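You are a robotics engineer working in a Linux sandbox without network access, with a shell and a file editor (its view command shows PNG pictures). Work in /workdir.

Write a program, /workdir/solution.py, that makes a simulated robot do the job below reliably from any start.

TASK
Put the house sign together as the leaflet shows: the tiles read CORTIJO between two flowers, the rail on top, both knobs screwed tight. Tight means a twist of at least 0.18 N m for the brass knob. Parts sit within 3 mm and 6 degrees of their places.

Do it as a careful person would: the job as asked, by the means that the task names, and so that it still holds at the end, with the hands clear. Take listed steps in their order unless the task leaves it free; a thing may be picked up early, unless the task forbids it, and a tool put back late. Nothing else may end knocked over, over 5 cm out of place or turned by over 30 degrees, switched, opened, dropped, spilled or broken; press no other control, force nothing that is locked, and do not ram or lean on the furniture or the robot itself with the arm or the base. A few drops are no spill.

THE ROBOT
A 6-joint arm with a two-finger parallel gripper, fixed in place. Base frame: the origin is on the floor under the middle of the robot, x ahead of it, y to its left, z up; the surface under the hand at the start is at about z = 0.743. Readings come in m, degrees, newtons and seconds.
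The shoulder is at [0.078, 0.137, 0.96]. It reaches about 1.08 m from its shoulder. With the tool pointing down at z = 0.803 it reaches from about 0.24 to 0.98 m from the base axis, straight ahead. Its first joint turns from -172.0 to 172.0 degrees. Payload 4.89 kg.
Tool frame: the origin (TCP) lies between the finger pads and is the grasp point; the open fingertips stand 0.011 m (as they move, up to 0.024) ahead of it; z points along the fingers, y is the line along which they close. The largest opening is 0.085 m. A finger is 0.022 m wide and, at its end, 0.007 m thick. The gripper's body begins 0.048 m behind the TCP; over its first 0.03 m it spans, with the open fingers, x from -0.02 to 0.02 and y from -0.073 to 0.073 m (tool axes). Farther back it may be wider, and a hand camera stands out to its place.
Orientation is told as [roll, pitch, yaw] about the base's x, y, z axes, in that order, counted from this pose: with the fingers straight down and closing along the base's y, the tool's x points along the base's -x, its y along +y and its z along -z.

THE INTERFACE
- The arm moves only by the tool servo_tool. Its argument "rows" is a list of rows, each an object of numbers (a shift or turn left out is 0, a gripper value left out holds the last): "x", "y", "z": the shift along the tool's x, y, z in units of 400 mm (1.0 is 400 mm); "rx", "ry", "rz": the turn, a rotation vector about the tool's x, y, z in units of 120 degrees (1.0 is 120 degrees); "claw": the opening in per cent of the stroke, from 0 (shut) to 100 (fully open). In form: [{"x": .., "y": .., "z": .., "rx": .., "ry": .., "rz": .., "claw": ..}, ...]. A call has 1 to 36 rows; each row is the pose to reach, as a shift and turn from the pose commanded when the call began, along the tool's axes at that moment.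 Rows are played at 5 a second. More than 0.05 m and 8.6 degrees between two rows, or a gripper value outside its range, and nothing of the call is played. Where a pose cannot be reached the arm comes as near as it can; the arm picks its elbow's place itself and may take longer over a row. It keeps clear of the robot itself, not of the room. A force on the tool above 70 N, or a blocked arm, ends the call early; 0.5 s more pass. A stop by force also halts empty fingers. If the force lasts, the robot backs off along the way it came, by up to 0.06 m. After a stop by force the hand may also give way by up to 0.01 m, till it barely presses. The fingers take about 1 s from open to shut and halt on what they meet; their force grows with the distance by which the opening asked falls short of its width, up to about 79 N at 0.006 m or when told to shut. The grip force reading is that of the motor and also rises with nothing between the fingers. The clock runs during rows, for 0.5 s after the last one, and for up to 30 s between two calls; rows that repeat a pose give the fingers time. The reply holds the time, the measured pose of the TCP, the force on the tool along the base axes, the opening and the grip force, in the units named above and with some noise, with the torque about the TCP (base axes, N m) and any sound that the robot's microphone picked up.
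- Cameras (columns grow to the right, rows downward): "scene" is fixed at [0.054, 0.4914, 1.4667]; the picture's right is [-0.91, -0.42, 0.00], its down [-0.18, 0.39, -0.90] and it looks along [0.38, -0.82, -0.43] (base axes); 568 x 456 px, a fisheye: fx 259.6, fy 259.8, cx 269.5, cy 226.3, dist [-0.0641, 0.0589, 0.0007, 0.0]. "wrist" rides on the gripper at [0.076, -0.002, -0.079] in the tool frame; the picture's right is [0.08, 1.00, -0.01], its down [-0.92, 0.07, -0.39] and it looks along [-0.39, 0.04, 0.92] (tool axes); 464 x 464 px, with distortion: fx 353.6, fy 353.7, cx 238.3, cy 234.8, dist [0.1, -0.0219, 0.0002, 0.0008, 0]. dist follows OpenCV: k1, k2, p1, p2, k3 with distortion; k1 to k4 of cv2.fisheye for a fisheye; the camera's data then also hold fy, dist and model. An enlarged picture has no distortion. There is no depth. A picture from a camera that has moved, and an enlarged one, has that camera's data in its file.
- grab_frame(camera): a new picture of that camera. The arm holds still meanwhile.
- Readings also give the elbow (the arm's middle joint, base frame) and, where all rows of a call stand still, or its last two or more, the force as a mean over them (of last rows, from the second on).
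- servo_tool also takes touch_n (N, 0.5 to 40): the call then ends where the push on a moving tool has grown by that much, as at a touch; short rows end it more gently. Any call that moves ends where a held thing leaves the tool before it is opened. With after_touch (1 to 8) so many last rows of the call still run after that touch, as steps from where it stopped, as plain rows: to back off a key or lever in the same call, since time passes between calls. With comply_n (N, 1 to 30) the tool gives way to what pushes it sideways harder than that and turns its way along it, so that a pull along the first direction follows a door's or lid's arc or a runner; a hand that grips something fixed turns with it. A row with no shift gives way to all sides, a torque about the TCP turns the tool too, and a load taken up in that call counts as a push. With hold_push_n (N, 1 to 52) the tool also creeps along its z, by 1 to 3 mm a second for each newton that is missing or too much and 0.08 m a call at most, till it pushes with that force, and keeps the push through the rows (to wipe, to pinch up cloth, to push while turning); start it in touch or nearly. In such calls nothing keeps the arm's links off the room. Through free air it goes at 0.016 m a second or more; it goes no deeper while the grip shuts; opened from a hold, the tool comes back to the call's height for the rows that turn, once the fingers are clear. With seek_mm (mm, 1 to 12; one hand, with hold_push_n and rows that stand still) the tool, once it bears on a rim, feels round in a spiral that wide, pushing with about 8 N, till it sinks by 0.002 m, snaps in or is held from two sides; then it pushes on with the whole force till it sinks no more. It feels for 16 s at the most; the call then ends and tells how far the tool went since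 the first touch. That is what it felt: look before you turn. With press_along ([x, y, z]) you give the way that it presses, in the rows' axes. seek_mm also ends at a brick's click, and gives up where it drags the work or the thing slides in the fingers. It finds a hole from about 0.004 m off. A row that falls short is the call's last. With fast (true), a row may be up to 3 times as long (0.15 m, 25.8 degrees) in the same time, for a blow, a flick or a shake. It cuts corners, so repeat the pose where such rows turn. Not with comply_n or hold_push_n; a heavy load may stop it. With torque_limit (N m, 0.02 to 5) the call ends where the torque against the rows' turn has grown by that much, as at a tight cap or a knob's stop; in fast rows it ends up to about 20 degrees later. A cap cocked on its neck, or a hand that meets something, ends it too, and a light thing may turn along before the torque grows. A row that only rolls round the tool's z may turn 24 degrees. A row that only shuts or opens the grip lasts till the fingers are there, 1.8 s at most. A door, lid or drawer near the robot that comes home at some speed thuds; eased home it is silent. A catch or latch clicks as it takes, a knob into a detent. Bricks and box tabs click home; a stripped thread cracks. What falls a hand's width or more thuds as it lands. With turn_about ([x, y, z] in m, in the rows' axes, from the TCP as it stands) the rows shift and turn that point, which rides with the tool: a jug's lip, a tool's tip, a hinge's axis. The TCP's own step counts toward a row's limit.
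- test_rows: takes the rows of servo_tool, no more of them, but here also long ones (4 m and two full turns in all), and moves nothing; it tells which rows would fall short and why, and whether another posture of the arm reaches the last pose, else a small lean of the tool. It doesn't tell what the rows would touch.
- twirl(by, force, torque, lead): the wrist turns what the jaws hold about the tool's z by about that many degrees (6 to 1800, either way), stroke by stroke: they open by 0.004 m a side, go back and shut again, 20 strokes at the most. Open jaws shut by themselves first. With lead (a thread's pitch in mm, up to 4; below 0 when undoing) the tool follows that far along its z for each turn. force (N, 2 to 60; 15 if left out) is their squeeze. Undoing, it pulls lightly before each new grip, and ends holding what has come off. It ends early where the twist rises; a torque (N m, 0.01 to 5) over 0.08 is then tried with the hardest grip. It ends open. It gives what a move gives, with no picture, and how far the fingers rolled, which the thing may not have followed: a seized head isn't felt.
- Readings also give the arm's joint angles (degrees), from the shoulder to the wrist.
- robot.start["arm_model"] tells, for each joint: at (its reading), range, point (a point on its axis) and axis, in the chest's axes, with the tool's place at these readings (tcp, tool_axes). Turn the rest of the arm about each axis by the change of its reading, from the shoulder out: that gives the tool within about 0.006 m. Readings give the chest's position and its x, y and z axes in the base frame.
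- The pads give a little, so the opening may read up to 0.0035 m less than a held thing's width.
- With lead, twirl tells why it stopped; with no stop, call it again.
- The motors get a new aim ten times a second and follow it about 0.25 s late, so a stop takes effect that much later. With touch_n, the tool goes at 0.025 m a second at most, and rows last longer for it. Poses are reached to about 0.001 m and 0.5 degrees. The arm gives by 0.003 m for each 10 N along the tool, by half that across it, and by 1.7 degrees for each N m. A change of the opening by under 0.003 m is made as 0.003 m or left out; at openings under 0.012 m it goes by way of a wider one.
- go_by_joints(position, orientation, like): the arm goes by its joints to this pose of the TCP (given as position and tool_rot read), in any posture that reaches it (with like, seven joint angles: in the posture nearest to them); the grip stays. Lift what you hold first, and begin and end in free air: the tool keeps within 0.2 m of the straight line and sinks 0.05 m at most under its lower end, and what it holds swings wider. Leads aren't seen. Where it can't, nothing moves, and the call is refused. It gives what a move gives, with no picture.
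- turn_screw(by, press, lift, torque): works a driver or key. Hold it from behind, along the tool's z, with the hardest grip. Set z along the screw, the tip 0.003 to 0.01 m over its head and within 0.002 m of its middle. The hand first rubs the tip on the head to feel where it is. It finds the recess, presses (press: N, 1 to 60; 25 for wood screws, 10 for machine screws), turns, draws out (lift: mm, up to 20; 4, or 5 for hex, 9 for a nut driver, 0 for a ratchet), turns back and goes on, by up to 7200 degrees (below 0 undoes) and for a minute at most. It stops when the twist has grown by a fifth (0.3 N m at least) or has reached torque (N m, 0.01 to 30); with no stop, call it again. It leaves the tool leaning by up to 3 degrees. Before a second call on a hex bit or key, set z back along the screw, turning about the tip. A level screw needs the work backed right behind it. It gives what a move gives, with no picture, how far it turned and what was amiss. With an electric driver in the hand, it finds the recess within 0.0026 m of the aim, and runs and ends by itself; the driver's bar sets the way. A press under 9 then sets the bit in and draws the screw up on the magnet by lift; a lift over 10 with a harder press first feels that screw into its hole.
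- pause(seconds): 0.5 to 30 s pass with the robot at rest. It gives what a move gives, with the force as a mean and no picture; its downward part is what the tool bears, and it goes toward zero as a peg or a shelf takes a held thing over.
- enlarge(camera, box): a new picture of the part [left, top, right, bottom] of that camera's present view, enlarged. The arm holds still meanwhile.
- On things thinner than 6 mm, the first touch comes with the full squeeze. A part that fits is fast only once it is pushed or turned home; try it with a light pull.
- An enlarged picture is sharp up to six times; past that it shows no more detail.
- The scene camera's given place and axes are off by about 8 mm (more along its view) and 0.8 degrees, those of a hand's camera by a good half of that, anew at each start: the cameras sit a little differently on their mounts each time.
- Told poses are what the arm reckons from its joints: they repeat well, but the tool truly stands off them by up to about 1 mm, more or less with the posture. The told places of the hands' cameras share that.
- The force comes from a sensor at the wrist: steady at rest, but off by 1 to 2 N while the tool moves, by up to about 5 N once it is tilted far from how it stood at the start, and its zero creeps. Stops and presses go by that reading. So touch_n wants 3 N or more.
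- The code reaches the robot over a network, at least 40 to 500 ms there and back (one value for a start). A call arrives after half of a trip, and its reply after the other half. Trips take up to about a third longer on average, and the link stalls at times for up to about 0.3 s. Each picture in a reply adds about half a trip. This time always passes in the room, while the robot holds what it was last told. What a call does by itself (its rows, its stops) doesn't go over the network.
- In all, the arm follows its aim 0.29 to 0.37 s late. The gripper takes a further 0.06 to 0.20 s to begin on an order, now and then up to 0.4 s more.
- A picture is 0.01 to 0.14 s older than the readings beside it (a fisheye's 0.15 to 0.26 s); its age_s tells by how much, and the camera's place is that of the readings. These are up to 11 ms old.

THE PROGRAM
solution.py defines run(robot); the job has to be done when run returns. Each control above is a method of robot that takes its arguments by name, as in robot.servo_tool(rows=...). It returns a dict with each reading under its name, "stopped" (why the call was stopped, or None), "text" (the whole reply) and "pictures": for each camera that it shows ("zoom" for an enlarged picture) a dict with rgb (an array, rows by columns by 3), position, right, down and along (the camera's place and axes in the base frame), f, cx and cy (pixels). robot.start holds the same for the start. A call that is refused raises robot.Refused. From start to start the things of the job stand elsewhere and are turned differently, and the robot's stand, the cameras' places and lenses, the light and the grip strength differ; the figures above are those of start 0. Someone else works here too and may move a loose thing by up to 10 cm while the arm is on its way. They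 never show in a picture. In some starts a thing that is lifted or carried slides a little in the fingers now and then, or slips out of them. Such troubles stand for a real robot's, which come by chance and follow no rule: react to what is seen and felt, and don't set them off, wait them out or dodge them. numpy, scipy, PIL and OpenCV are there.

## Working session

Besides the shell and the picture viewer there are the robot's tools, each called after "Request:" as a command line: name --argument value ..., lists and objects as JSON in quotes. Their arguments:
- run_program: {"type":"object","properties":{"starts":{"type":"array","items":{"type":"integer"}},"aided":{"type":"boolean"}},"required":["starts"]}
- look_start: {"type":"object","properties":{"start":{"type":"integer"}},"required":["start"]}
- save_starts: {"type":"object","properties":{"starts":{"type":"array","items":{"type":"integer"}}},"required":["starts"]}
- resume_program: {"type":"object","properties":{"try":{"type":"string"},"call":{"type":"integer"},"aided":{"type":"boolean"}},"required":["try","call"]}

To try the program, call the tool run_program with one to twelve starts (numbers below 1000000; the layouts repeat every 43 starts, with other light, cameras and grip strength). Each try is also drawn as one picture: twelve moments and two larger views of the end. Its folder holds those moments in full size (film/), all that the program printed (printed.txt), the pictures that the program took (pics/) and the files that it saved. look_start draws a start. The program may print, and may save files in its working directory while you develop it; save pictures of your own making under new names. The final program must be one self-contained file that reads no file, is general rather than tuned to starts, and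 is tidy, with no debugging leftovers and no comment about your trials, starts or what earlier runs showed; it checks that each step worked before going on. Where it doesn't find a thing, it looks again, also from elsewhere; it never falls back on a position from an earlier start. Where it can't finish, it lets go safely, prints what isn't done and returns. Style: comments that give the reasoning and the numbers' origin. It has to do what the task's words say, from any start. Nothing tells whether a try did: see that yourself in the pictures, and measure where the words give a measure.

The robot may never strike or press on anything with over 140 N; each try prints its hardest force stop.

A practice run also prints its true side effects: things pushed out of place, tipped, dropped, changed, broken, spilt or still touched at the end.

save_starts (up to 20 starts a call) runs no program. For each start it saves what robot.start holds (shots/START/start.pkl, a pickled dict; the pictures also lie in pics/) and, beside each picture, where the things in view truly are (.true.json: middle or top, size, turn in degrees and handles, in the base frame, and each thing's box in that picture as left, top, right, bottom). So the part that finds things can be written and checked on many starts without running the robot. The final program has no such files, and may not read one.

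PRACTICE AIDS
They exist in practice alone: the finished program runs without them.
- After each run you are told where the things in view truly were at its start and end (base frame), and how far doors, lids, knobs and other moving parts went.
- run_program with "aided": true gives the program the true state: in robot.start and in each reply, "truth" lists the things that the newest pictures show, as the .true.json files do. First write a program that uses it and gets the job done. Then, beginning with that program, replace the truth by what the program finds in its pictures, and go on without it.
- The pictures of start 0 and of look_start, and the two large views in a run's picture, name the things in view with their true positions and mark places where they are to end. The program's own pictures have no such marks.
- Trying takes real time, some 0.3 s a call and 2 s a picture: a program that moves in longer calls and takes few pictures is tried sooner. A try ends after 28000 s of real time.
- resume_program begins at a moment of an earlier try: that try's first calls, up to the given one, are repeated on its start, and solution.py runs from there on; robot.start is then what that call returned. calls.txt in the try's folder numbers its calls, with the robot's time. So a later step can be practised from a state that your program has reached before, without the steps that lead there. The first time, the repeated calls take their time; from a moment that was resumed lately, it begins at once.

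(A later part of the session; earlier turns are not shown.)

Request:
run_program --starts '[34,35,37,38,39,60201,64504,68807,73110,77414,81719,86022]' --aided false

```text
start 34: the program ran to its end; ended at 1314 s after 509 calls; force stops 0; side effects: none; picture: runs/044_start34/film.png
truly, at the start (base frame, m): iron sign frame middle [0.807, 0.373, 0.783], turned 89.0 degrees; flower tile middle [0.533, 0.598, 0.774], turned -79.0 degrees; letter c tile middle [0.608, 0.175, 0.774], turned 89.0 degrees; letter o tile middle [0.52, 0.519, 0.774], turned 97.0 degrees; letter r tile middle [0.611, 0.258, 0.774], turned 88.0 degrees; letter i tile middle [0.613, 0.299, 0.774], turned -92.0 degrees; letter j tile middle [0.629, 0.203, 0.774], turned -87.0 degrees; letter o tile middle [0.514, 0.564, 0.774], turned -86.0 degrees; flower tile middle [0.526, 0.474, 0.774], turned 97.0 degrees; top rail middle [0.675, 0.702, 0.744], turned -85.0 degrees; brass knob middle [0.89, 0.114, 0.754], turned -66.0 degrees; brass knob middle [0.805, 0.079, 0.754], turned -88.0 degrees; kitchen light switch middle [0.526, -0.203, 1.178], turned to 10.0 degrees (shut -10.0, open 10.0); short tile holder middle [0.61, 0.237, 0.745], turned -92.0 degrees
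truly, at the end (base frame, m): iron sign frame middle [0.8, 0.374, 0.783], turned 97.0 degrees; flower tile middle [0.784, 0.511, 0.78], turned 97.0 degrees; letter c tile middle [0.812, 0.272, 0.78], turned 97.0 degrees; letter o tile middle [0.808, 0.306, 0.78], turned 97.0 degrees; letter r tile middle [0.804, 0.34, 0.78], turned 97.0 degrees; letter t tile middle [0.8, 0.374, 0.78], turned 97.0 degrees; letter i tile middle [0.796, 0.409, 0.78], turned 97.0 degrees; letter j tile middle [0.792, 0.442, 0.78], turned 97.0 degrees; letter o tile middle [0.788, 0.477, 0.78], turned 97.0 degrees; flower tile middle [0.816, 0.238, 0.78], turned 97.0 degrees; top rail middle [0.8, 0.374, 0.81], turned -83.0 degrees; brass knob middle [0.819, 0.211, 0.834], turned -101.0 degrees; brass knob middle [0.781, 0.538, 0.834], turned -163.0 degrees; short tile holder middle [0.61, 0.237, 0.745], turned -92.0 degrees; long tile holder middle [0.514, 0.564, 0.746], turned -83.0 degrees
truly, parts that move: kitchen light switch turns from -10 (shut) to 10 (open) degrees: 10 at the start, 10 to 10 on the way, 10 at the end
The knobs are tightened to 0.31 and 0.31 N m.
The sign is put together.
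real 1181 pics 133 calls 376

start 35: the program ran to its end; ended at 1247 s after 535 calls; force stops 0; side effects: none; picture: runs/044_start35/film.png
truly, at the start (base frame, m): iron sign frame middle [0.824, 0.34, 0.784], turned 92.0 degrees; flower tile middle [0.51, 0.488, 0.774], turned 99.0 degrees; letter c tile middle [0.639, -0.041, 0.774], turned -67.0 degrees; letter o tile middle [0.54, 0.442, 0.774], turned 95.0 degrees; letter r tile middle [0.531, 0.35, 0.774], turned -80.0 degrees; letter t tile middle [0.524, 0.396, 0.774], turned -81.0 degrees; letter i tile middle [0.655, -0.079, 0.774], turned -66.0 degrees; letter j tile middle [0.688, -0.153, 0.774], turned 114.0 degrees; letter o tile middle [0.538, 0.304, 0.774], turned -81.0 degrees; flower tile middle [0.672, -0.116, 0.774], turned -67.0 degrees; top rail middle [0.68, 0.462, 0.743], turned -71.0 degrees; brass knob middle [0.699, 0.076, 0.754], turned -75.0 degrees; brass knob middle [0.865, -0.061, 0.75], turned -37.0 degrees; short tile holder middle [0.664, -0.097, 0.745], turned -66.0 degrees; kitchen light switch middle [0.514, -0.425, 1.177], turned to 10.0 degrees (shut -10.0, open 10.0); pantry light switch middle [0.384, -0.434, 1.177], turned to 10.0 degrees (shut -10.0, open 10.0)
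truly, at the end (base frame, m): iron sign frame middle [0.816, 0.339, 0.784], turned 96.0 degrees; flower tile middle [0.802, 0.481, 0.781], turned 96.0 degrees; letter c tile middle [0.827, 0.233, 0.781], turned 96.0 degrees; letter o tile middle [0.806, 0.445, 0.781], turned 96.0 degrees; letter r tile middle [0.82, 0.305, 0.781], turned 96.0 degrees; letter t tile middle [0.816, 0.34, 0.781], turned 96.0 degrees; letter i tile middle [0.813, 0.374, 0.781], turned 96.0 degrees; letter j tile middle [0.809, 0.411, 0.781], turned 96.0 degrees; letter o tile middle [0.823, 0.269, 0.781], turned 96.0 degrees; flower tile middle [0.83, 0.198, 0.781], turned 96.0 degrees; top rail middle [0.816, 0.34, 0.811], turned -84.0 degrees; brass knob middle [0.833, 0.17, 0.836], turned -155.0 degrees; brass knob middle [0.799, 0.509, 0.836], turned -150.0 degrees; long tile holder middle [0.524, 0.396, 0.745], turned -81.0 degrees
truly, parts that move: kitchen light switch turns from -10 (shut) to 10 (open) degrees: 10 at the start, 10 to 10 on the way, 10 at the end; pantry light switch turns from -10 (shut) to 10 (open) degrees: 10 at the start, 10 to 10 on the way, 10 at the end
The knobs are tightened to 0.30 and 0.33 N m.
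The sign is put together.
real 1134 pics 140 calls 395

start 37: the program ran to its end; ended at 1188 s after 507 calls; force stops 0; side effects: none; picture: runs/044_start37/film.png
truly, at the start (base frame, m): iron sign frame middle [0.73, 0.137, 0.787], turned -10.0 degrees; flower tile middle [0.668, 0.44, 0.778], turned -96.0 degrees; letter c tile middle [0.68, -0.083, 0.778], turned -82.0 degrees; letter o tile middle [0.648, 0.398, 0.778], turned 92.0 degrees; letter r tile middle [0.666, 0.005, 0.778], turned -81.0 degrees; letter t tile middle [0.673, -0.039, 0.778], turned 98.0 degrees; letter i tile middle [0.666, -0.134, 0.778], turned 90.0 degrees; letter j tile middle [0.65, 0.353, 0.778], turned -87.0 degrees; letter o tile middle [0.651, 0.309, 0.778], turned 92.0 degrees; flower tile middle [0.644, 0.486, 0.778], turned 92.0 degrees; top rail middle [0.865, 0.51, 0.748], turned -96.0 degrees; brass knob middle [0.835, -0.007, 0.758], turned -68.0 degrees; short tile holder middle [0.677, -0.061, 0.749], turned -81.0 degrees; long tile holder middle [0.648, 0.398, 0.75], turned -88.0 degrees
truly, at the end (base frame, m): iron sign frame middle [0.731, 0.137, 0.787], turned -10.0 degrees; letter o tile middle [0.831, 0.119, 0.784], turned -10.0 degrees; letter t tile middle [0.731, 0.137, 0.784], turned -10.0 degrees; letter i tile middle [0.765, 0.131, 0.784], turned -11.0 degrees; letter j tile middle [0.798, 0.125, 0.784], turned -10.0 degrees; flower tile middle [0.864, 0.113, 0.784], turned -10.0 degrees; top rail middle [0.731, 0.137, 0.813], turned 170.0 degrees; brass knob middle [0.572, 0.166, 0.836], turned 53.0 degrees; brass knob middle [0.891, 0.108, 0.836], turned -172.0 degrees; short tile holder middle [0.676, -0.061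, 0.749], turned -81.0 degrees; pantry light switch middle [0.405, -0.422, 1.182], turned to 10.0 degrees (shut -10.0, open 10.0)
truly, parts that move: kitchen light switch turns from -10 (shut) to 10 (open) degrees: 10 at the start, 10 to 10 on the way, 10 at the end; pantry light switch turns from -10 (shut) to 10 (open) degrees: 10 at the start, 10 to 10 on the way, 10 at the end
The knobs are tightened to 0.34 and 0.30 N m.
The sign is put together.
real 1080 pics 138 calls 369

start 38: the program ran to its end; ended at 1226 s after 540 calls; force stops 0; side effects: none; picture: runs/044_start38/film.png
truly, at the start (base frame, m): iron sign frame middle [0.857, 0.284, 0.778], turned -85.0 degrees; flower tile middle [0.713, 0.067, 0.769], turned -113.0 degrees; letter c tile middle [0.663, -0.049, 0.769], turned -113.0 degrees; letter o tile middle [0.68, -0.01, 0.769], turned 67.0 degrees; letter r tile middle [0.666, 0.459, 0.769], turned -94.0 degrees; letter t tile middle [0.662, 0.375, 0.769], turned -93.0 degrees; letter i tile middle [0.664, 0.417, 0.769], turned -94.0 degrees; letter j tile middle [0.669, 0.501, 0.769], turned 86.0 degrees; letter o tile middle [0.696, 0.028, 0.769], turned -113.0 degrees; flower tile middle [0.691, 0.539, 0.769], turned 89.0 degrees; top rail middle [0.756, 0.522, 0.741], turned -79.0 degrees; brass knob middle [0.809, 0.047, 0.751], turned -75.0 degrees; brass knob middle [0.823, -0.14, 0.747], turned 1.0 degrees; short tile holder middle [0.688, 0.009, 0.742], turned -113.0 degrees; kitchen light switch middle [0.472, -0.361, 1.175], turned to 10.0 degrees (shut -10.0, open 10.0)
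truly, at the end (base frame, m): iron sign frame middle [0.857, 0.284, 0.778], turned -85.0 degrees; flower tile middle [0.87, 0.156, 0.775], turned -85.0 degrees; letter c tile middle [0.848, 0.38, 0.775], turned -85.0 degrees; letter o tile middle [0.866, 0.189, 0.775], turned -85.0 degrees; letter r tile middle [0.854, 0.316, 0.775], turned -85.0 degrees; letter t tile middle [0.857, 0.284, 0.775], turned -85.0 degrees; letter i tile middle [0.861, 0.252, 0.775], turned -85.0 degrees; letter j tile middle [0.863, 0.22, 0.775], turned -85.0 degrees; letter o tile middle [0.851, 0.348, 0.775], turned -85.0 degrees; flower tile middle [0.845, 0.412, 0.775], turned -85.0 degrees; top rail middle [0.858, 0.284, 0.803], turned -85.0 degrees; brass knob middle [0.842, 0.438, 0.825], turned 83.0 degrees; brass knob middle [0.872, 0.131, 0.825], turned -149.0 degrees; short tile holder middle [0.688, 0.009, 0.742], turned -113.0 degrees
truly, parts that move: kitchen light switch turns from -10 (shut) to 10 (open) degrees: 10 at the start, 10 to 10 on the way, 10 at the end
The knobs are tightened to 0.31 and 0.34 N m.
The sign is put together.
real 1143 pics 137 calls 403

start 39: the program ran to its end; ended at 1156 s after 488 calls; force stops 0; side effects: none; picture: runs/044_start39/film.png
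truly, at the start (base frame, m): iron sign frame middle [0.882, 0.168, 0.788], turned -88.0 degrees; flower tile middle [0.548, 0.227, 0.778], turned 106.0 degrees; letter c tile middle [0.62, 0.38, 0.778], turned 57.0 degrees; letter o tile middle [0.571, 0.147, 0.778], turned 105.0 degrees; letter r tile middle [0.698, 0.497, 0.778], turned 57.0 degrees; letter t tile middle [0.646, 0.419, 0.778], turned 57.0 degrees; letter i tile middle [0.724, 0.536, 0.778], turned -127.0 degrees; letter j tile middle [0.56, 0.187, 0.778], turned -75.0 degrees; letter o tile middle [0.537, 0.267, 0.778], turned 105.0 degrees; flower tile middle [0.672, 0.458, 0.778], turned 57.0 degrees; top rail middle [0.873, 0.624, 0.747], turned -121.0 degrees; brass knob middle [0.817, 0.014, 0.758], turned -92.0 degrees; brass knob middle [0.754, 0.108, 0.753], turned -29.0 degrees; short tile holder middle [0.554, 0.207, 0.748], turned -74.0 degrees
truly, at the end (base frame, m): iron sign frame middle [0.882, 0.167, 0.788], turned -88.0 degrees; flower tile middle [0.886, 0.025, 0.785], turned -89.0 degrees; letter c tile middle [0.88, 0.274, 0.785], turned -89.0 degrees; letter o tile middle [0.88, 0.239, 0.785], turned -89.0 degrees; letter r tile middle [0.881, 0.203, 0.785], turned -89.0 degrees; letter t tile middle [0.882, 0.168, 0.785], turned -89.0 degrees; letter i tile middle [0.883, 0.131, 0.785], turned -89.0 degrees; letter j tile middle [0.884, 0.096, 0.785], turned -88.0 degrees; letter o tile middle [0.885, 0.06, 0.785], turned -89.0 degrees; flower tile middle [0.879, 0.31, 0.785], turned -89.0 degrees; top rail middle [0.883, 0.168, 0.816], turned -89.0 degrees; brass knob middle [0.877, 0.339, 0.84], turned -126.0 degrees; brass knob middle [0.887, -0.004, 0.84], turned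 44.0 degrees; short tile holder middle [0.554, 0.207, 0.748], turned -74.0 degrees
The knobs are tightened to 0.35 and 0.43 N m.
The sign is put together.
real 1074 pics 132 calls 356

start 60201: the program ran to its end; ended at 3592 s after 1263 calls; force stops 0; side effects: none; picture: runs/044_start60201/film.png
truly, at the start (base frame, m): iron sign frame middle [0.669, 0.261, 0.781], turned 3.0 degrees; flower tile middle [0.737, 0.582, 0.771], turned -73.0 degrees; letter c tile middle [0.571, 0.1, 0.771], turned -89.0 degrees; letter o tile middle [0.572, 0.053, 0.771], turned 91.0 degrees; letter r tile middle [0.572, -0.04, 0.771], turned 90.0 degrees; letter t tile middle [0.765, 0.493, 0.771], turned -73.0 degrees; letter i tile middle [0.724, 0.626, 0.771], turned 107.0 degrees; letter j tile middle [0.71, 0.671, 0.771], turned 106.0 degrees; letter o tile middle [0.572, 0.007, 0.771], turned -89.0 degrees; flower tile middle [0.751, 0.537, 0.771], turned 107.0 degrees; top rail middle [0.839, 0.543, 0.74], turned -85.0 degrees; brass knob middle [0.774, 0.07, 0.751], turned -124.0 degrees; brass knob middle [0.756, -0.031, 0.747], turned -6.0 degrees
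truly, at the end (base frame, m): iron sign frame middle [0.669, 0.26, 0.781], turned 3.0 degrees; flower tile middle [0.811, 0.269, 0.778], turned 3.0 degrees; letter c tile middle [0.563, 0.254, 0.778], turned 3.0 degrees; letter o tile middle [0.598, 0.256, 0.778], turned 3.0 degrees; letter r tile middle [0.633, 0.258, 0.778], turned 3.0 degrees; letter t tile middle [0.669, 0.26, 0.778], turned 3.0 degrees; letter i tile middle [0.704, 0.262, 0.778], turned 4.0 degrees; letter j tile middle [0.74, 0.264, 0.778], turned 3.0 degrees; letter o tile middle [0.775, 0.266, 0.778], turned 3.0 degrees; flower tile middle [0.527, 0.251, 0.778], turned 3.0 degrees; top rail middle [0.669, 0.26, 0.809], turned -177.0 degrees; brass knob middle [0.499, 0.25, 0.833], turned 37.0 degrees; brass knob middle [0.839, 0.27, 0.833], turned -159.0 degrees; short tile holder middle [0.572, 0.03, 0.741], turned -90.0 degrees; kitchen light switch middle [0.435, -0.305, 1.174], turned to 10.0 degrees (shut -10.0, open 10.0)
truly, parts that move: kitchen light switch turns from -10 (shut) to 10 (open) degrees: 10 at the start, 10 to 10 on the way, 10 at the end; pantry light switch turns from -10 (shut) to 10 (open) degrees: 10 at the start, 10 to 10 on the way, 10 at the end
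Trouble with tile 7 (J): the J isn't where it was.
Trouble with tile 7 (J): not found: J.
Trouble with tile 7 (J): not found: J.
Trouble with starting the left knob: the fingers shut to 0.0 mm at the knob.
The knobs are tightened to 0.28 and 0.30 N m.
The sign is put together.
real 2598 pics 472 calls 791

start 64504: the program ran to its end; ended at 1164 s after 511 calls; force stops 0; side effects: none; picture: runs/044_start64504/film.png
truly, at the start (base frame, m): iron sign frame middle [0.755, 0.326, 0.781], turned 160.0 degrees; flower tile middle [0.728, 0.109, 0.774], turned 96.0 degrees; letter c tile middle [0.643, 0.557, 0.773], turned -97.0 degrees; letter o tile middle [0.656, 0.489, 0.773], turned -101.0 degrees; letter r tile middle [0.737, 0.021, 0.774], turned 96.0 degrees; letter t tile middle [0.662, 0.529, 0.773], turned 82.0 degrees; letter i tile middle [0.7, 0.145, 0.774], turned -84.0 degrees; letter j tile middle [0.678, 0.65, 0.773], turned -100.0 degrees; letter o tile middle [0.733, 0.065, 0.774], turned -83.0 degrees; flower tile middle [0.673, 0.61, 0.773], turned 82.0 degrees; top rail middle [0.844, 0.584, 0.746], turned -126.0 degrees; brass knob middle [0.968, 0.064, 0.755], turned -97.0 degrees; short tile holder middle [0.731, 0.087, 0.748], turned -84.0 degrees
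truly, at the end (base frame, m): iron sign frame middle [0.755, 0.326, 0.781], turned 159.0 degrees; letter o tile middle [0.812, 0.305, 0.779], turned 160.0 degrees; letter r tile middle [0.784, 0.316, 0.779], turned 159.0 degrees; letter t tile middle [0.755, 0.326, 0.779], turned 159.0 degrees; letter i tile middle [0.725, 0.338, 0.779], turned 160.0 degrees; letter j tile middle [0.696, 0.349, 0.779], turned 159.0 degrees; letter o tile middle [0.668, 0.359, 0.779], turned 159.0 degrees; flower tile middle [0.639, 0.37, 0.779], turned 160.0 degrees; top rail middle [0.754, 0.327, 0.806], turned -21.0 degrees; brass knob middle [0.615, 0.379, 0.827], turned -156.0 degrees; long tile holder middle [0.667, 0.569, 0.747], turned -98.0 degrees
Trouble with the rail: a move ended early: stopped in row 4: the held thing left the tool; the commanded pose 
The knobs are tightened to 0.31 and 0.38 N m.
The sign is put together.
real 1040 pics 141 calls 370

start 68807: the program ran to its end; ended at 1086 s after 500 calls; force stops 0; side effects: none; picture: runs/044_start68807/film.png
truly, at the start (base frame, m): iron sign frame middle [0.915, -0.008, 0.788], turned -92.0 degrees; flower tile middle [0.682, 0.157, 0.779], turned -93.0 degrees; letter c tile middle [0.587, -0.09, 0.778], turned -123.0 degrees; letter o tile middle [0.636, -0.015, 0.778], turned -123.0 degrees; letter r tile middle [0.688, 0.304, 0.779], turned -92.0 degrees; letter t tile middle [0.68, 0.111, 0.779], turned 88.0 degrees; letter i tile middle [0.612, -0.052, 0.778], turned 54.0 degrees; letter j tile middle [0.562, -0.128, 0.778], turned 57.0 degrees; letter o tile middle [0.684, 0.202, 0.779], turned 88.0 degrees; flower tile middle [0.686, 0.248, 0.779], turned -92.0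 degrees; top rail middle [0.821, 0.396, 0.748], turned -76.0 degrees; brass knob middle [0.682, -0.102, 0.754], turned -71.0 degrees; brass knob middle [0.822, -0.329, 0.759], turned -105.0 degrees; short tile holder middle [0.599, -0.071, 0.749], turned -123.0 degrees; long tile holder middle [0.684, 0.202, 0.75], turned -92.0 degrees
truly, at the end (base frame, m): iron sign frame middle [0.915, -0.008, 0.788], turned -92.0 degrees; flower tile middle [0.92, 0.13, 0.785], turned -92.0 degrees; letter c tile middle [0.919, 0.095, 0.785], turned -92.0 degrees; letter o tile middle [0.912, -0.112, 0.785], turned -92.0 degrees; letter r tile middle [0.916, 0.026, 0.785], turned -92.0 degrees; letter t tile middle [0.915, -0.009, 0.785], turned -92.0 degrees; letter i tile middle [0.914, -0.043, 0.785], turned -92.0 degrees; letter j tile middle [0.913, -0.077, 0.785], turned -92.0 degrees; letter o tile middle [0.918, 0.061, 0.785], turned -92.0 degrees; flower tile middle [0.911, -0.147, 0.785], turned -92.0 degrees; top rail middle [0.915, -0.008, 0.815], turned -92.0 degrees; brass knob middle [0.91, -0.174, 0.839], turned -21.0 degrees; brass knob middle [0.92, 0.158, 0.839], turned 34.0 degrees; short tile holder middle [0.599, -0.071, 0.749], turned -124.0 degrees
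The knobs are tightened to 0.30 and 0.33 N m.
The sign is put together.
real 1027 pics 133 calls 367

start 73110: the program ran to its end; ended at 1327 s after 587 calls; force stops 0; side effects: none; picture: runs/044_start73110/film.png
truly, at the start (base frame, m): iron sign frame middle [0.722, 0.226, 0.773], turned 20.0 degrees; flower tile middle [0.666, -0.046, 0.765], turned 60.0 degrees; letter c tile middle [0.826, 0.425, 0.765], turned 109.0 degrees; letter o tile middle [0.789, 0.482, 0.765], turned 104.0 degrees; letter r tile middle [0.706, 0.025, 0.765], turned -119.0 degrees; letter t tile middle [0.686, -0.01, 0.765], turned -117.0 degrees; letter i tile middle [0.838, 0.385, 0.765], turned 105.0 degrees; letter j tile middle [0.791, 0.544, 0.765], turned 105.0 degrees; letter o tile middle [0.814, 0.465, 0.765], turned 106.0 degrees; flower tile middle [0.727, 0.061, 0.765], turned -119.0 degrees; top rail middle [0.94, 0.494, 0.737], turned -94.0 degrees; brass knob middle [0.893, 0.027, 0.746], turned -102.0 degrees; brass knob middle [0.788, -0.062, 0.746], turned -115.0 degrees; short tile holder middle [0.696, 0.007, 0.738], turned -120.0 degrees; pantry light switch middle [0.364, -0.325, 1.172], turned to 10.0 degrees (shut -10.0, open 10.0)
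truly, at the end (base frame, m): iron sign frame middle [0.72, 0.226, 0.773], turned 20.0 degrees; flower tile middle [0.839, 0.268, 0.77], turned 20.0 degrees; letter c tile middle [0.631, 0.194, 0.77], turned 20.0 degrees; letter o tile middle [0.808, 0.258, 0.77], turned 20.0 degrees; letter r tile middle [0.69, 0.215, 0.77], turned 20.0 degrees; letter t tile middle [0.719, 0.226, 0.77], turned 20.0 degrees; letter i tile middle [0.749, 0.237, 0.77], turned 19.0 degrees; letter j tile middle [0.779, 0.247, 0.77], turned 19.0 degrees; letter o tile middle [0.66, 0.204, 0.77], turned 20.0 degrees; flower tile middle [0.601, 0.183, 0.77], turned 20.0 degrees; top rail middle [0.72, 0.226, 0.798], turned -160.0 degrees; brass knob middle [0.862, 0.277, 0.819], turned -150.0 degrees; brass knob middle [0.577, 0.175, 0.819], turned -167.0 degrees; short tile holder middle [0.696, 0.008, 0.738], turned -120.0 degrees
truly, parts that move: pantry light switch turns from -10 (shut) to 10 (open) degrees: 10 at the start, 10 to 10 on the way, 10 at the end
Trouble with the rail: the hand was stopped at the rail.
The knobs are tightened to 0.28 and 0.33 N m.
The sign is put together.
real 1197 pics 156 calls 431

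start 77414: the program ran to its end; ended at 1188 s after 563 calls; force stops 0; side effects: none; picture: runs/044_start77414/film.png
truly, at the start (base frame, m): iron sign frame middle [0.799, 0.447, 0.797], turned -80.0 degrees; flower tile middle [0.513, 0.599, 0.788], turned -98.0 degrees; letter c tile middle [0.484, 0.411, 0.788], turned 81.0 degrees; letter o tile middle [0.624, 0.262, 0.787], turned -116.0 degrees; letter r tile middle [0.605, 0.221, 0.787], turned 65.0 degrees; letter t tile middle [0.643, 0.303, 0.787], turned 64.0 degrees; letter i tile middle [0.586, 0.18, 0.787], turned 65.0 degrees; letter j tile middle [0.506, 0.552, 0.788], turned 82.0 degrees; letter o tile middle [0.491, 0.458, 0.788], turned -99.0 degrees; flower tile middle [0.498, 0.505, 0.788], turned -99.0 degrees; top rail middle [0.678, 0.625, 0.756], turned -81.0 degrees; brass knob middle [0.835, 0.15, 0.767], turned -93.0 degrees; brass knob middle [0.757, 0.063, 0.767], turned -86.0 degrees; long tile holder middle [0.498, 0.505, 0.758], turned -99.0 degrees; short tile holder middle [0.615, 0.241, 0.757], turned -115.0 degrees
truly, at the end (base frame, m): iron sign frame middle [0.783, 0.397, 0.797], turned -78.0 degrees; flower tile middle [0.753, 0.538, 0.794], turned -78.0 degrees; letter c tile middle [0.761, 0.503, 0.794], turned -78.0 degrees; letter o tile middle [0.768, 0.467, 0.794], turned -78.0 degrees; letter r tile middle [0.776, 0.432, 0.794], turned -78.0 degrees; letter t tile middle [0.783, 0.396, 0.794], turned -78.0 degrees; letter i tile middle [0.791, 0.361, 0.794], turned -78.0 degrees; letter j tile middle [0.798, 0.326, 0.794], turned -78.0 degrees; letter o tile middle [0.806, 0.29, 0.794], turned -78.0 degrees; flower tile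 middle [0.813, 0.255, 0.794], turned -78.0 degrees; top rail middle [0.783, 0.397, 0.826], turned -78.0 degrees; brass knob middle [0.747, 0.567, 0.851], turned 97.0 degrees; brass knob middle [0.819, 0.226, 0.851], turned 85.0 degrees; short tile holder middle [0.615, 0.241, 0.757], turned -115.0 degrees; long tile holder middle [0.498, 0.505, 0.758], turned -99.0 degrees
Trouble with starting the left knob: the fingers shut to 0.0 mm at the knob.
The knobs are tightened to 0.31 and 0.31 N m.
The sign is put together.
real 1103 pics 158 calls 405

start 81719: the program ran to its end; ended at 1181 s after 506 calls; force stops 0; side effects: none; picture: runs/044_start81719/film.png
truly, at the start (base frame, m): iron sign frame middle [0.804, 0.369, 0.78], turned -81.0 degrees; flower tile middle [0.578, 0.346, 0.77], turned 74.0 degrees; letter c tile middle [0.565, 0.304, 0.77], turned 73.0 degrees; letter o tile middle [0.541, 0.222, 0.77], turned -107.0 degrees; letter r tile middle [0.553, 0.263, 0.77], turned 75.0 degrees; letter t tile middle [0.504, 0.565, 0.77], turned -79.0 degrees; letter i tile middle [0.485, 0.659, 0.77], turned -78.0 degrees; letter j tile middle [0.513, 0.519, 0.77], turned 102.0 degrees; letter o tile middle [0.452, 0.701, 0.77], turned 110.0 degrees; flower tile middle [0.494, 0.612, 0.77], turned -79.0 degrees; top rail middle [0.628, 0.708, 0.739], turned -77.0 degrees; brass knob middle [0.668, 0.262, 0.749], turned -117.0 degrees; brass knob middle [0.819, 0.083, 0.745], turned -113.0 degrees; short tile holder middle [0.559, 0.284, 0.739], turned -106.0 degrees; long tile holder middle [0.494, 0.612, 0.74], turned -79.0 degrees
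truly, at the end (base frame, m): iron sign frame middle [0.804, 0.369, 0.78], turned -81.0 degrees; flower tile middle [0.781, 0.512, 0.777], turned -81.0 degrees; letter c tile middle [0.787, 0.476, 0.777], turned -81.0 degrees; letter o tile middle [0.793, 0.44, 0.777], turned -81.0 degrees; letter r tile middle [0.799, 0.405, 0.777], turned -81.0 degrees; letter t tile middle [0.805, 0.368, 0.777], turned -81.0 degrees; letter i tile middle [0.81, 0.332, 0.777], turned -81.0 degrees; letter j tile middle [0.816, 0.297, 0.777], turned -81.0 degrees; letter o tile middle [0.822, 0.262, 0.777], turned -81.0 degrees; flower tile middle [0.828, 0.225, 0.777], turned -81.0 degrees; top rail middle [0.804, 0.369, 0.808], turned -81.0 degrees; brass knob middle [0.776, 0.54, 0.84], turned -44.0 degrees; brass knob middle [0.68, 0.23, 0.749], turned -42.0 degrees; short tile holder middle [0.559, 0.284, 0.739], turned -106.0 degrees
truly, parts that move: kitchen light switch turns from -10 (shut) to 10 (open) degrees: 10 at the start, 10 to 10 on the way, 10 at the end
Trouble with starting the right knob: a move ended early: stopped in row 5: the held thing left the tool; the 
Trouble with starting the right knob: something is under the knob.
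Trouble with starting the right knob: the knob's thread hasn't taken.
Trouble with starting the right knob: the knob doesn't go onto the stud.
Trouble with starting the right knob: the knob doesn't go onto the stud.
Not done: starting the right knob, tightening the knobs, the last check of the tiles.
real 1045 pics 159 calls 347

start 86022: the program ran to its end; ended at 1790 s after 887 calls; force stops 0; side effects: none; picture: runs/044_start86022/film.png
truly, at the start (base frame, m): iron sign frame middle [0.826, 0.346, 0.785], turned -81.0 degrees; flower tile middle [0.549, 0.549, 0.776], turned 71.0 degrees; letter c tile middle [0.58, 0.093, 0.775], turned -70.0 degrees; letter o tile middle [0.545, 0.131, 0.775], turned 107.0 degrees; letter r tile middle [0.516, 0.461, 0.776], turned 69.0 degrees; letter t tile middle [0.581, 0.638, 0.776], turned 70.0 degrees; letter i tile middle [0.532, 0.505, 0.776], turned -111.0 degrees; letter j tile middle [0.551, 0.174, 0.775], turned 110.0 degrees; letter o tile middle [0.539, 0.588, 0.776], turned -106.0 degrees; top rail middle [0.706, 0.578, 0.744], turned -83.0 degrees; brass knob middle [0.723, 0.193, 0.755], turned -93.0 degrees; brass knob middle [0.8, 0.086, 0.755], turned -41.0 degrees; long tile holder middle [0.549, 0.549, 0.746], turned -110.0 degrees
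truly, at the end (base frame, m): iron sign frame middle [0.826, 0.346, 0.785], turned -81.0 degrees; flower tile middle [0.804, 0.488, 0.782], turned -81.0 degrees; letter c tile middle [0.81, 0.452, 0.782], turned -81.0 degrees; letter o tile middle [0.843, 0.24, 0.782], turned -81.0 degrees; letter r tile middle [0.82, 0.381, 0.782], turned -81.0 degrees; letter t tile middle [0.826, 0.346, 0.782], turned -81.0 degrees; letter i tile middle [0.832, 0.31, 0.782], turned -81.0 degrees; letter j tile middle [0.838, 0.275, 0.782], turned -81.0 degrees; letter o tile middle [0.815, 0.417, 0.782], turned -81.0 degrees; flower tile middle [0.849, 0.204, 0.782], turned -81.0 degrees; top rail middle [0.826, 0.346, 0.813], turned -81.0 degrees; brass knob middle [0.587, 0.32, 0.755], turned -79.0 degrees; brass knob middle [0.8, 0.086, 0.755], turned -41.0 degrees; short tile holder middle [0.573, 0.113, 0.745], turned -70.0 degrees; long tile holder middle [0.549, 0.549, 0.746], turned -110.0 degrees
truly, parts that move: kitchen light switch turns from -10 (shut) to 10 (open) degrees: 10 at the start, 10 to 10 on the way, 10 at the end; pantry light switch turns from -10 (shut) to 10 (open) degrees: 10 at the start, 10 to 10 on the way, 10 at the end
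Trouble with starting the left knob: there is no way to take the knob to its place.
Trouble with starting the left knob: there is no way to take the knob to its place.
Trouble with starting the left knob: there is no way to take the knob to its place.
Trouble with starting the left knob: there is no way to take the knob to its place.
Trouble with starting the left knob: there is no way to take the knob to its place.
Not done: starting the left knob, starting the right knob, tightening the knobs, the last check of the tiles.
real 1557 pics 246 calls 641
```

```bash
cd /workdir && sed -n '/== starting the left knob/,$p' runs/044_start86022/log.txt | cut -c1-200 | head -60; echo ------; grep -n "frame" runs/044_start86022/log.txt | head -5 | cut -c1-200
```

```text
== starting the left knob call 272 pic 89 t 587.8 real 544
  measure frame [-0.1  0.2  0. ] [ 0.    0.   -0.04] m 0.96
  picked knob x0 g9 z3 w25 t0 l0 look [0.3 0.1 0. ] [0. 0. 0.] m 0.95 w -0.2
  hold [-0.  -0.   0.1] [0. 0. 0.] 0.92 0.93 
  lower [-0.4  0.4 -0.2] stopped in row 12: the force on the tool changed by as much as was asked; the commanded pose now lies on the row's line, as far along as the tool got
  enter 95 knob [0.587  0.321  0.7378] yaw -0.0 up 1.00 m 0.84 
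  picked knob x0 g9 z3 w25 t0 l0 look [ 0.4 -0.   0. ] [0. 0. 0.] m 0.95 w -0.2
  hold [-0.3  0.  -0.4] [0. 0. 0.] 0.69 0.93 
  lower [ 0.4  0.6 -0.1] stopped in row 13: the force on the tool changed by as much as was asked; the commanded pose now lies on the row's line, as far along as the tool got
  enter 99 knob [0.5875 0.3212 0.7378] yaw 0.0 up 1.00 m 0.86 
  picked knob x0 g9 z3 w25 t0 l0 look [ 0.1 -0.   0. ] [0. 0. 0.] m 0.95 w -0.2
  hold [ 0.  -0.  -0.3] [0. 0. 0.] 0.88 0.92 
  lower [ 0.4 -0.3  0. ] stopped in row 12: the force on the tool changed by as much as was asked; the commanded pose now lies on the row's line, as far along as the tool got
  enter 103 knob [0.5878 0.3205 0.7378] yaw 0.0 up 1.00 m 0.87 
  picked knob x0 g9 z3 w25 t0 l0 look [0.2 0.  0. ] [0. 0. 0.] m 0.95 w -0.2
  hold [-0.1 -0.  -0.3] [0. 0. 0.] 0.85 0.93 
  lower [0.4 0.3 0.1] stopped in row 12: the force on the tool changed by as much as was asked; the commanded pose now lies on the row's line, as far along as the tool got
  enter 107 knob [0.5876 0.3202 0.7378] yaw -0.0 up 1.00 m 0.82 
  picked knob x0 g9 z3 w25 t0 l0 look [0.1 0.1 0. ] [0. 0. 0.] m 0.94 w -0.2
  hold [0.4 0.  0.1] [0. 0. 0.] 0.81 0.93 
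  lower [-0.3 -0.8  0.1] stopped in row 12: the force on the tool changed by as much as was asked; the commanded pose now lies on the row's line, as far along as the tool got
  enter 111 knob [0.5871 0.3198 0.7378] yaw 0.0 up 1.00 m 0.86 
  picked knob x0 g9 z3 w25 t0 l0 look [0.1 0.  0. ] [0. 0. 0.] m 0.94 w -0.5
  hold [-0.1  0.  -0.2] [0. 0. 0.] 0.89 0.93 
  lower [0.5 0.5 0.1] stopped in row 13: the force on the tool changed by as much as was asked; the commanded pose now lies on the row's line, as far along as the tool got
  enter 115 knob [0.5879 0.3209 0.7378] yaw 0.0 up 1.00 m 0.88 
Trouble with starting the left knob: there is no way to take the knob to its place.
  measure frame [-0.3 -0.5  0. ] [0.   0.   0.02] m 0.96
  measure frame [ 0.1 -0.1  0. ] [0.   0.   0.01] m 0.97
  picked knob x0 g9 z3 w25 t0 l0 look [ 0.2 -0.   0. ] [0. 0. 0.] m 0.95 w -0.2
  hold [-0.1  0.  -0.2] [0. 0. 0.] 0.86 0.93 
  lower [ 0.7 -0.1 -0.1] stopped in row 13: the force on the tool changed by as much as was asked; the commanded pose now lies on the row's line, as far along as the tool got
  enter 123 knob [0.5877 0.3202 0.7378] yaw 0.0 up 1.00 m 0.83 
  picked knob x0 g9 z3 w25 t0 l0 look [0.3 0.  0. ] [0. 0. 0.] m 0.96 w -0.2
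  hold [ 0.2 -0.  -0.2] [0. 0. 0.] 0.91 0.92 
  lower [-0.2  0.1  0. ] stopped in row 12: the force on the tool changed by as much as was asked; the commanded pose now lies on the row's line, as far along as the tool got
  enter 127 knob [0.5872 0.3204 0.7378] yaw 0.0 up 1.00 m 0.89 
  picked knob x0 g9 z3 w25 t0 l0 look [0.4 0.1 0. ] [0. 0. 0.] m 0.95 w -0.5
  hold [ 0.2  0.  -0.2] [0. 0. 0.] 0.93 0.93 
  lower [-0.2 -0.4 -0.4] stopped in row 13: the force on the tool changed by as much as was asked; the commanded pose now lies on the row's line, as far along as the tool got
  enter 131 knob [0.5872 0.3198 0.7378] yaw 0.0 up 1.00 m 0.85 
  picked knob x0 g9 z3 w25 t0 l0 look [ 0.4 -0.1  0. ] [0. 0. 0.] m 0.95 w -0.2
  hold [-0.2  0.  -0.2] [0. 0. 0.] 0.84 0.92 
  lower [-0.2 -0.2 -0.1] stopped in row 13: the force on the tool changed by as much as was asked; the commanded pose now lies on the row's line, as far along as the tool got
  enter 135 knob [0.5871 0.3203 0.7378] yaw 0.0 up 1.00 m 0.85 
  picked knob x0 g9 z3 w25 t0 l0 look [-0.1  0.1  0. ] [0. 0. 0.] m 0.95 w -0.2
  hold [ 0.1  0.  -0. ] [0. 0. 0.] 0.92 0.93 
  lower [1.  0.3 0.2] stopped in row 13: the force on the tool changed by as much as was asked; the commanded pose now lies on the row's line, as far along as the tool got
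  enter 139 knob [0.5879 0.3198 0.7378] yaw 0.0 up 1.00 m 0.84 
  picked knob x0 g9 z3 w25 t0 l0 look [0.1 0.2 0. ] [0. 0. 0.] m 0.95 w -0.2
  hold [0.1 0.  0.3] [0. 0. 0.] 0.84 0.92 
  lower [ 0.1  0.7 -0.1] stopped in row 13: the force on the tool changed by as much as was asked; the commanded pose now lies on the row's line, as far along as the tool got
  enter 143 knob [0.5871 0.3212 0.7378] yaw 0.0 up 1.00 m 0.89 
Trouble with starting the left knob: there is no way to take the knob to its place.
  measure frame [0.1 0.  0. ] [ 0.    0.   -0.03] m 0.96
  measure frame [-0.1  0.1  0. ] [0.   0.   0.02] m 0.97
  picked knob x0 g9 z3 w25 t0 l0 look [0.2 0.  0. ] [0. 0. 0.] m 0.95 w -0.2
  hold [ 0.5 -0.   0.1] [0. 0. 0.] 0.77 0.94 
  lower [-0.1  0.1  0. ] stopped in row 13: the force on the tool changed by as much as was asked; the commanded pose now lies on the row's line, as far along as the tool got
  enter 151 knob [0.5877 0.3201 0.7378] yaw 0.0 up 1.00 m 0.90 
------
4:  measure frame [-0.3 -0.4  0. ] [ 0.    0.   -0.04] m 0.94
5:  frame ('frame [0.8265 0.3458 0.7378] yaw -80.9 up 1.00 m 0.94 ', 1.0733) table 0.7378
18:== bringing the frame within reach call 84 pic 40 t 190.9 real 206
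74:  measure frame [-0.   0.2  0. ] [0.   0.   0.05] m 0.89
80:  measure frame [ 0.  -0.1  0. ] [0.   0.   0.03] m 0.95
```

```bash
cd /workdir && sed -n '/== starting the left knob/,$p' runs/044_start81719/log.txt | cut -c1-260 | head -90; cat tools/see.py | head -40
```

```text
== starting the left knob call 273 pic 90 t 638.4 real 559
  measure frame [-0.1 -0.1  0. ] [ 0.    0.   -0.02] m 0.95
  picked knob x0 g9 z3 w25 t0 l0 look [-0.5 -0.3  0. ] [0. 0. 0.] m 0.95 w -0.2
  hold [ 0.2 -0.  -0.2] [0. 0. 0.] 0.94 0.94 
  over [0.2 0.  0. ] 0.93
  lower [-0.5  0.2  3.7] stopped in row 7: the force on the tool changed by as much as was asked; the commanded pose now lies on the row's line, as far along as the tool got
  seek {} [-0.3 -0.2  0.3] [-3.12 -0.68  5.36]
  turned 682.0 [0.776, 0.5398, 0.8494] [0.1, -0.1, -136.5] F [-4.7, -4.0, 4.0] T [0.14, 0.13, 0.02] w 0.0267 84.7 
   [-0.4 -0.6 -0.8] None
  pulled 685.6 [0.776, 0.5398, 0.8494] [0.1, 0.0, -136.5] F [-0.8, 0.0, -0.2] T [0.07, 0.03, 0.0] w 0.0267 84.8 {'stopped in row 9': "the force on the tool changed by as much as was asked; the commanded pose now lies on the row's line, as far along as the tool
   [-0.4 -0.6 -0.8] stopped in row 9: the force on the tool changed by as much as was asked; the commanded pose now lies on the row's line, as far along as the tool got
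== starting the right knob call 296 pic 95 t 689.1 real 611
  measure frame [ 0.2 -0.   0. ] [ 0.    0.   -0.03] m 0.93
  picked knob x0 g9 z10 w25 t0 l0 look [ 0.  -0.4  0.1] [-0.27  0.    0.  ] m 0.91 w -0.2
   ! 309 716.7 [0.8189, 0.0847, 0.92] 0.0 {'stopped in row 5': 'the held thing left the tool; the commanded pose is now the measured one'}
Trouble with starting the right knob: a move ended early: stopped in row 5: the held thing left the tool; the commanded pose is now the measured one.
  measure frame [-0.5 -0.5  0. ] [0.   0.   0.06] m 0.91
  enter 109 knob [0.8602 0.1395 0.7446] yaw -119.9 up 0.00 m 0.54 
  measure frame [0.  0.2 0. ] [0.   0.   0.05] m 0.91
  picked knob x0 g9 z10 w25 t0 l0 look [ 0.  -0.3  0.2] [-0.09  0.    0.  ] m 0.50 w 1.1
  hold [-1.7  0.  -0.4] [0. 0. 0.] 0.53 0.54 
  lower [ 0.   0.3 -0.6] stopped in row 12: the force on the tool changed by as much as was asked; the commanded pose now lies on the row's line, as far along as the tool got
  enter 115 knob [0.6926 0.2307 0.7427] yaw 179.6 up 0.52 m 0.71 
  picked knob x0 g9 z10 w25 t15 l0 look [ 1.1 -0.   1.8] [-0.76  0.    0.46] m 0.68 w -0.4
  hold [-0.3 -0.  -8.2] [0. 0. 0.] 0.38 0.45 
  lower [ 0.5  0.5 14.5] stopped in row 6: the force on the tool changed by as much as was asked; the commanded pose now lies on the row's line, as far along as the tool got
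Trouble with starting the right knob: something is under the knob.
  measure frame [0.2 0.4 0. ] [ 0.    0.   -0.07] m 0.95
  enter 121 knob [0.6821 0.2311 0.7415] yaw 0.0 up 1.00 m 0.72 
  measure frame [-0.1 -0.3  0. ] [0.   0.   0.03] m 0.86
  picked knob x0 g9 z3 w25 t0 l0 look [-0.5 -0.3  0. ] [0. 0. 0.] m 0.77 w -0.4
  hold [ 0.6 -0.   1.2] [0. 0. 0.] 0.50 0.57 
  over [0.4 0.3 0. ] 0.88
  lower [-0.1 -0.3 12.4] stopped in row 3: the force on the tool changed by as much as was asked; the commanded pose now lies on the row's line, as far along as the tool got
  seek {} [ 0.2  0.3 12.4] [-1.08 -0.32  6.07]
   ! 400 936.6 [0.8368, 0.2046, 0.8484] 0.0265 {'the tool went since the first touch': [0.0041, 0.0074, -0.013], 'stopped in row 8': 'it sank and bears again, or is held from two sides; the commanded pose is now the m
  seek {'seek_mm': 3} [ 4.1  7.7 -0.6] [0.49 0.72 5.7 ]
  turned 944.0 [0.8367, 0.2043, 0.8483] [-0.3, 2.3, -160.3] F [0.8, -0.5, 3.1] T [0.1, 0.02, 0.0] w 0.0265 84.9 
   [ 4.   7.4 -0.7] None
Trouble with starting the right knob: the knob's thread hasn't taken.
  measure frame [-0.   0.4  0. ] [ 0.    0.   -0.11] m 0.94
  enter 144 knob [0.6785 0.2293 0.7419] yaw 0.0 up 1.00 m 0.71 
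  measure frame [-0.  -0.7  0. ] [0.   0.   0.08] m 0.90
  picked knob x0 g9 z3 w25 t0 l0 look [ 0.1 -0.4  0. ] [0. 0. 0.] m 0.74 w -0.2
  hold [-0.5  0.   3. ] [0. 0. 0.] 0.53 0.60 
  over [-0.2  0.4  0. ] 0.88
  lower [-0.5 -0.4 15.3] stopped in row 3: the force on the tool changed by as much as was asked; the commanded pose now lies on the row's line, as far along as the tool got
  seek {} [ 0.6  0.3 15.3] [-0.94 -0.68  6.23]
   ! 465 1073.3 [0.8366, 0.205, 0.852] 0.0267 {'the tool went since the first touch': [0.0036, 0.0071, -0.0129], 'stopped in row 8': 'it sank and bears again, or is held from two sides; the commanded pose is now the 
  seek {'seek_mm': 3} [4.2 7.4 2.5] [0.8  0.64 5.43]
Trouble with starting the right knob: the knob doesn't go onto the stud.
  measure frame [0.1 0.7 0. ] [ 0.    0.   -0.03] m 0.95
  enter 153 knob [0.68  0.229 0.742] yaw -0.0 up 1.00 m 0.73 
  measure frame [-0.2 -0.4  0. ] [0.   0.   0.03] m 0.92
  picked knob x0 g9 z3 w25 t0 l0 look [ 0.2 -0.7  0. ] [0. 0. 0.] m 0.74 w -0.2
  hold [ 2.1 -0.  -3. ] [0. 0. 0.] 0.61 0.63 
  over [0.5 0.5 0. ] 0.89
  lower [ 0.2  0.5 16.6] stopped in row 3: the force on the tool changed by as much as was asked; the commanded pose now lies on the row's line, as far along as the tool got
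  seek {} [-0.2 -0.4 16.6] [-1.09 -0.53  6.45]
   ! 498 1155.8 [0.8395, 0.1907, 0.8535] 0.0267 {'the tool went since the first touch': [0.0067, -0.0053, -0.0129], 'stopped in row 8': 'it sank and bears again, or is held from two sides; the commanded pose is now the
  seek {'seek_mm': 3} [ 6.5 -5.7  3.4] [ 0.58 -0.99  5.76]
Trouble with starting the right knob: the knob doesn't go onto the stud.
Not done: starting the right knob, tightening the knobs, the last check of the tiles.
real 1045 pics 159 calls 347
"""see.py run idx... : montage of pictures with the best fit that used each; 'ls' lists the pictures"""
import sys; sys.path.insert(0,'/workdir/tools')
from off import *
def thing(f,k='p'): return Thing(globals()[f['shape'][0]],Pose(*f[k]),f['scale'],f['name'])
def pic(L,V,i,size=360,g=0.8):
    F=[f for f in L.D['fits'] if i in f['views'] and f['shape'] and len(f['views'])<=3]
    f=max(F,key=lambda f:f['match']) if F else None
    im=draw(V[i],[thing(f)] if f else [],gamma=g)
    return label(cv2.resize(im,(size,size),interpolation=cv2.INTER_AREA),'%d %s %s'%(i,V[i].tag,'%.2f'%f['match'] if f else ''))
if __name__=='__main__':
    ims=[]
    for w in sys.argv[1:]:
        if 'start' in w: a,L,V=load('runs/'+w,True)
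        elif w=='ls':
            import itertools
            print(' '.join('%s:%d-%d'%(k,g[0].index,g[-1].index) for k,g in ((k,list(g)) for k,g in itertools.groupby(V,key=lambda v:v.tag)))[:1800])
        else: ims.append(pic(L,V,int(w)))
    if ims: mont(ims,'/tmp/a.png',min(5,len(ims)))
```

```bash
cd /workdir && python tools/see.py 044_start81719 ls | tail -c 700; python tools/see.py 044_start81719 97 107 108 111 112 113 114 115 116 119 120 123 124 142 143
```

```text
ile:68-68 pick:69-69 carry:70-70 over:71-71 see_tile:72-72 pick:73-73 carry:74-74 over:75-75 see_tile:76-76 measure:77-80 pick:81-81 carry:82-82 over:83-83 measure:84-85 set_rail:86-89 measure:90-91 pick:92-92 carry:93-93 over:94-94 measure:95-96 pick:97-97 measure:98-99 examine:100-101 look_round:102-106 examine:107-108 measure:109-110 pick:111-111 carry:112-112 examine:113-114 pick:115-115 carry:116-116 measure:117-118 examine:119-120 measure:121-122 pick:123-123 carry:124-124 over:125-125 measure:126-127 survey:128-141 examine:142-143 measure:144-145 pick:146-146 carry:147-147 over:148-148 measure:149-150 examine:151-152 measure:153-154 pick:155-155 carry:156-156 over:157-157 run:158-158
```

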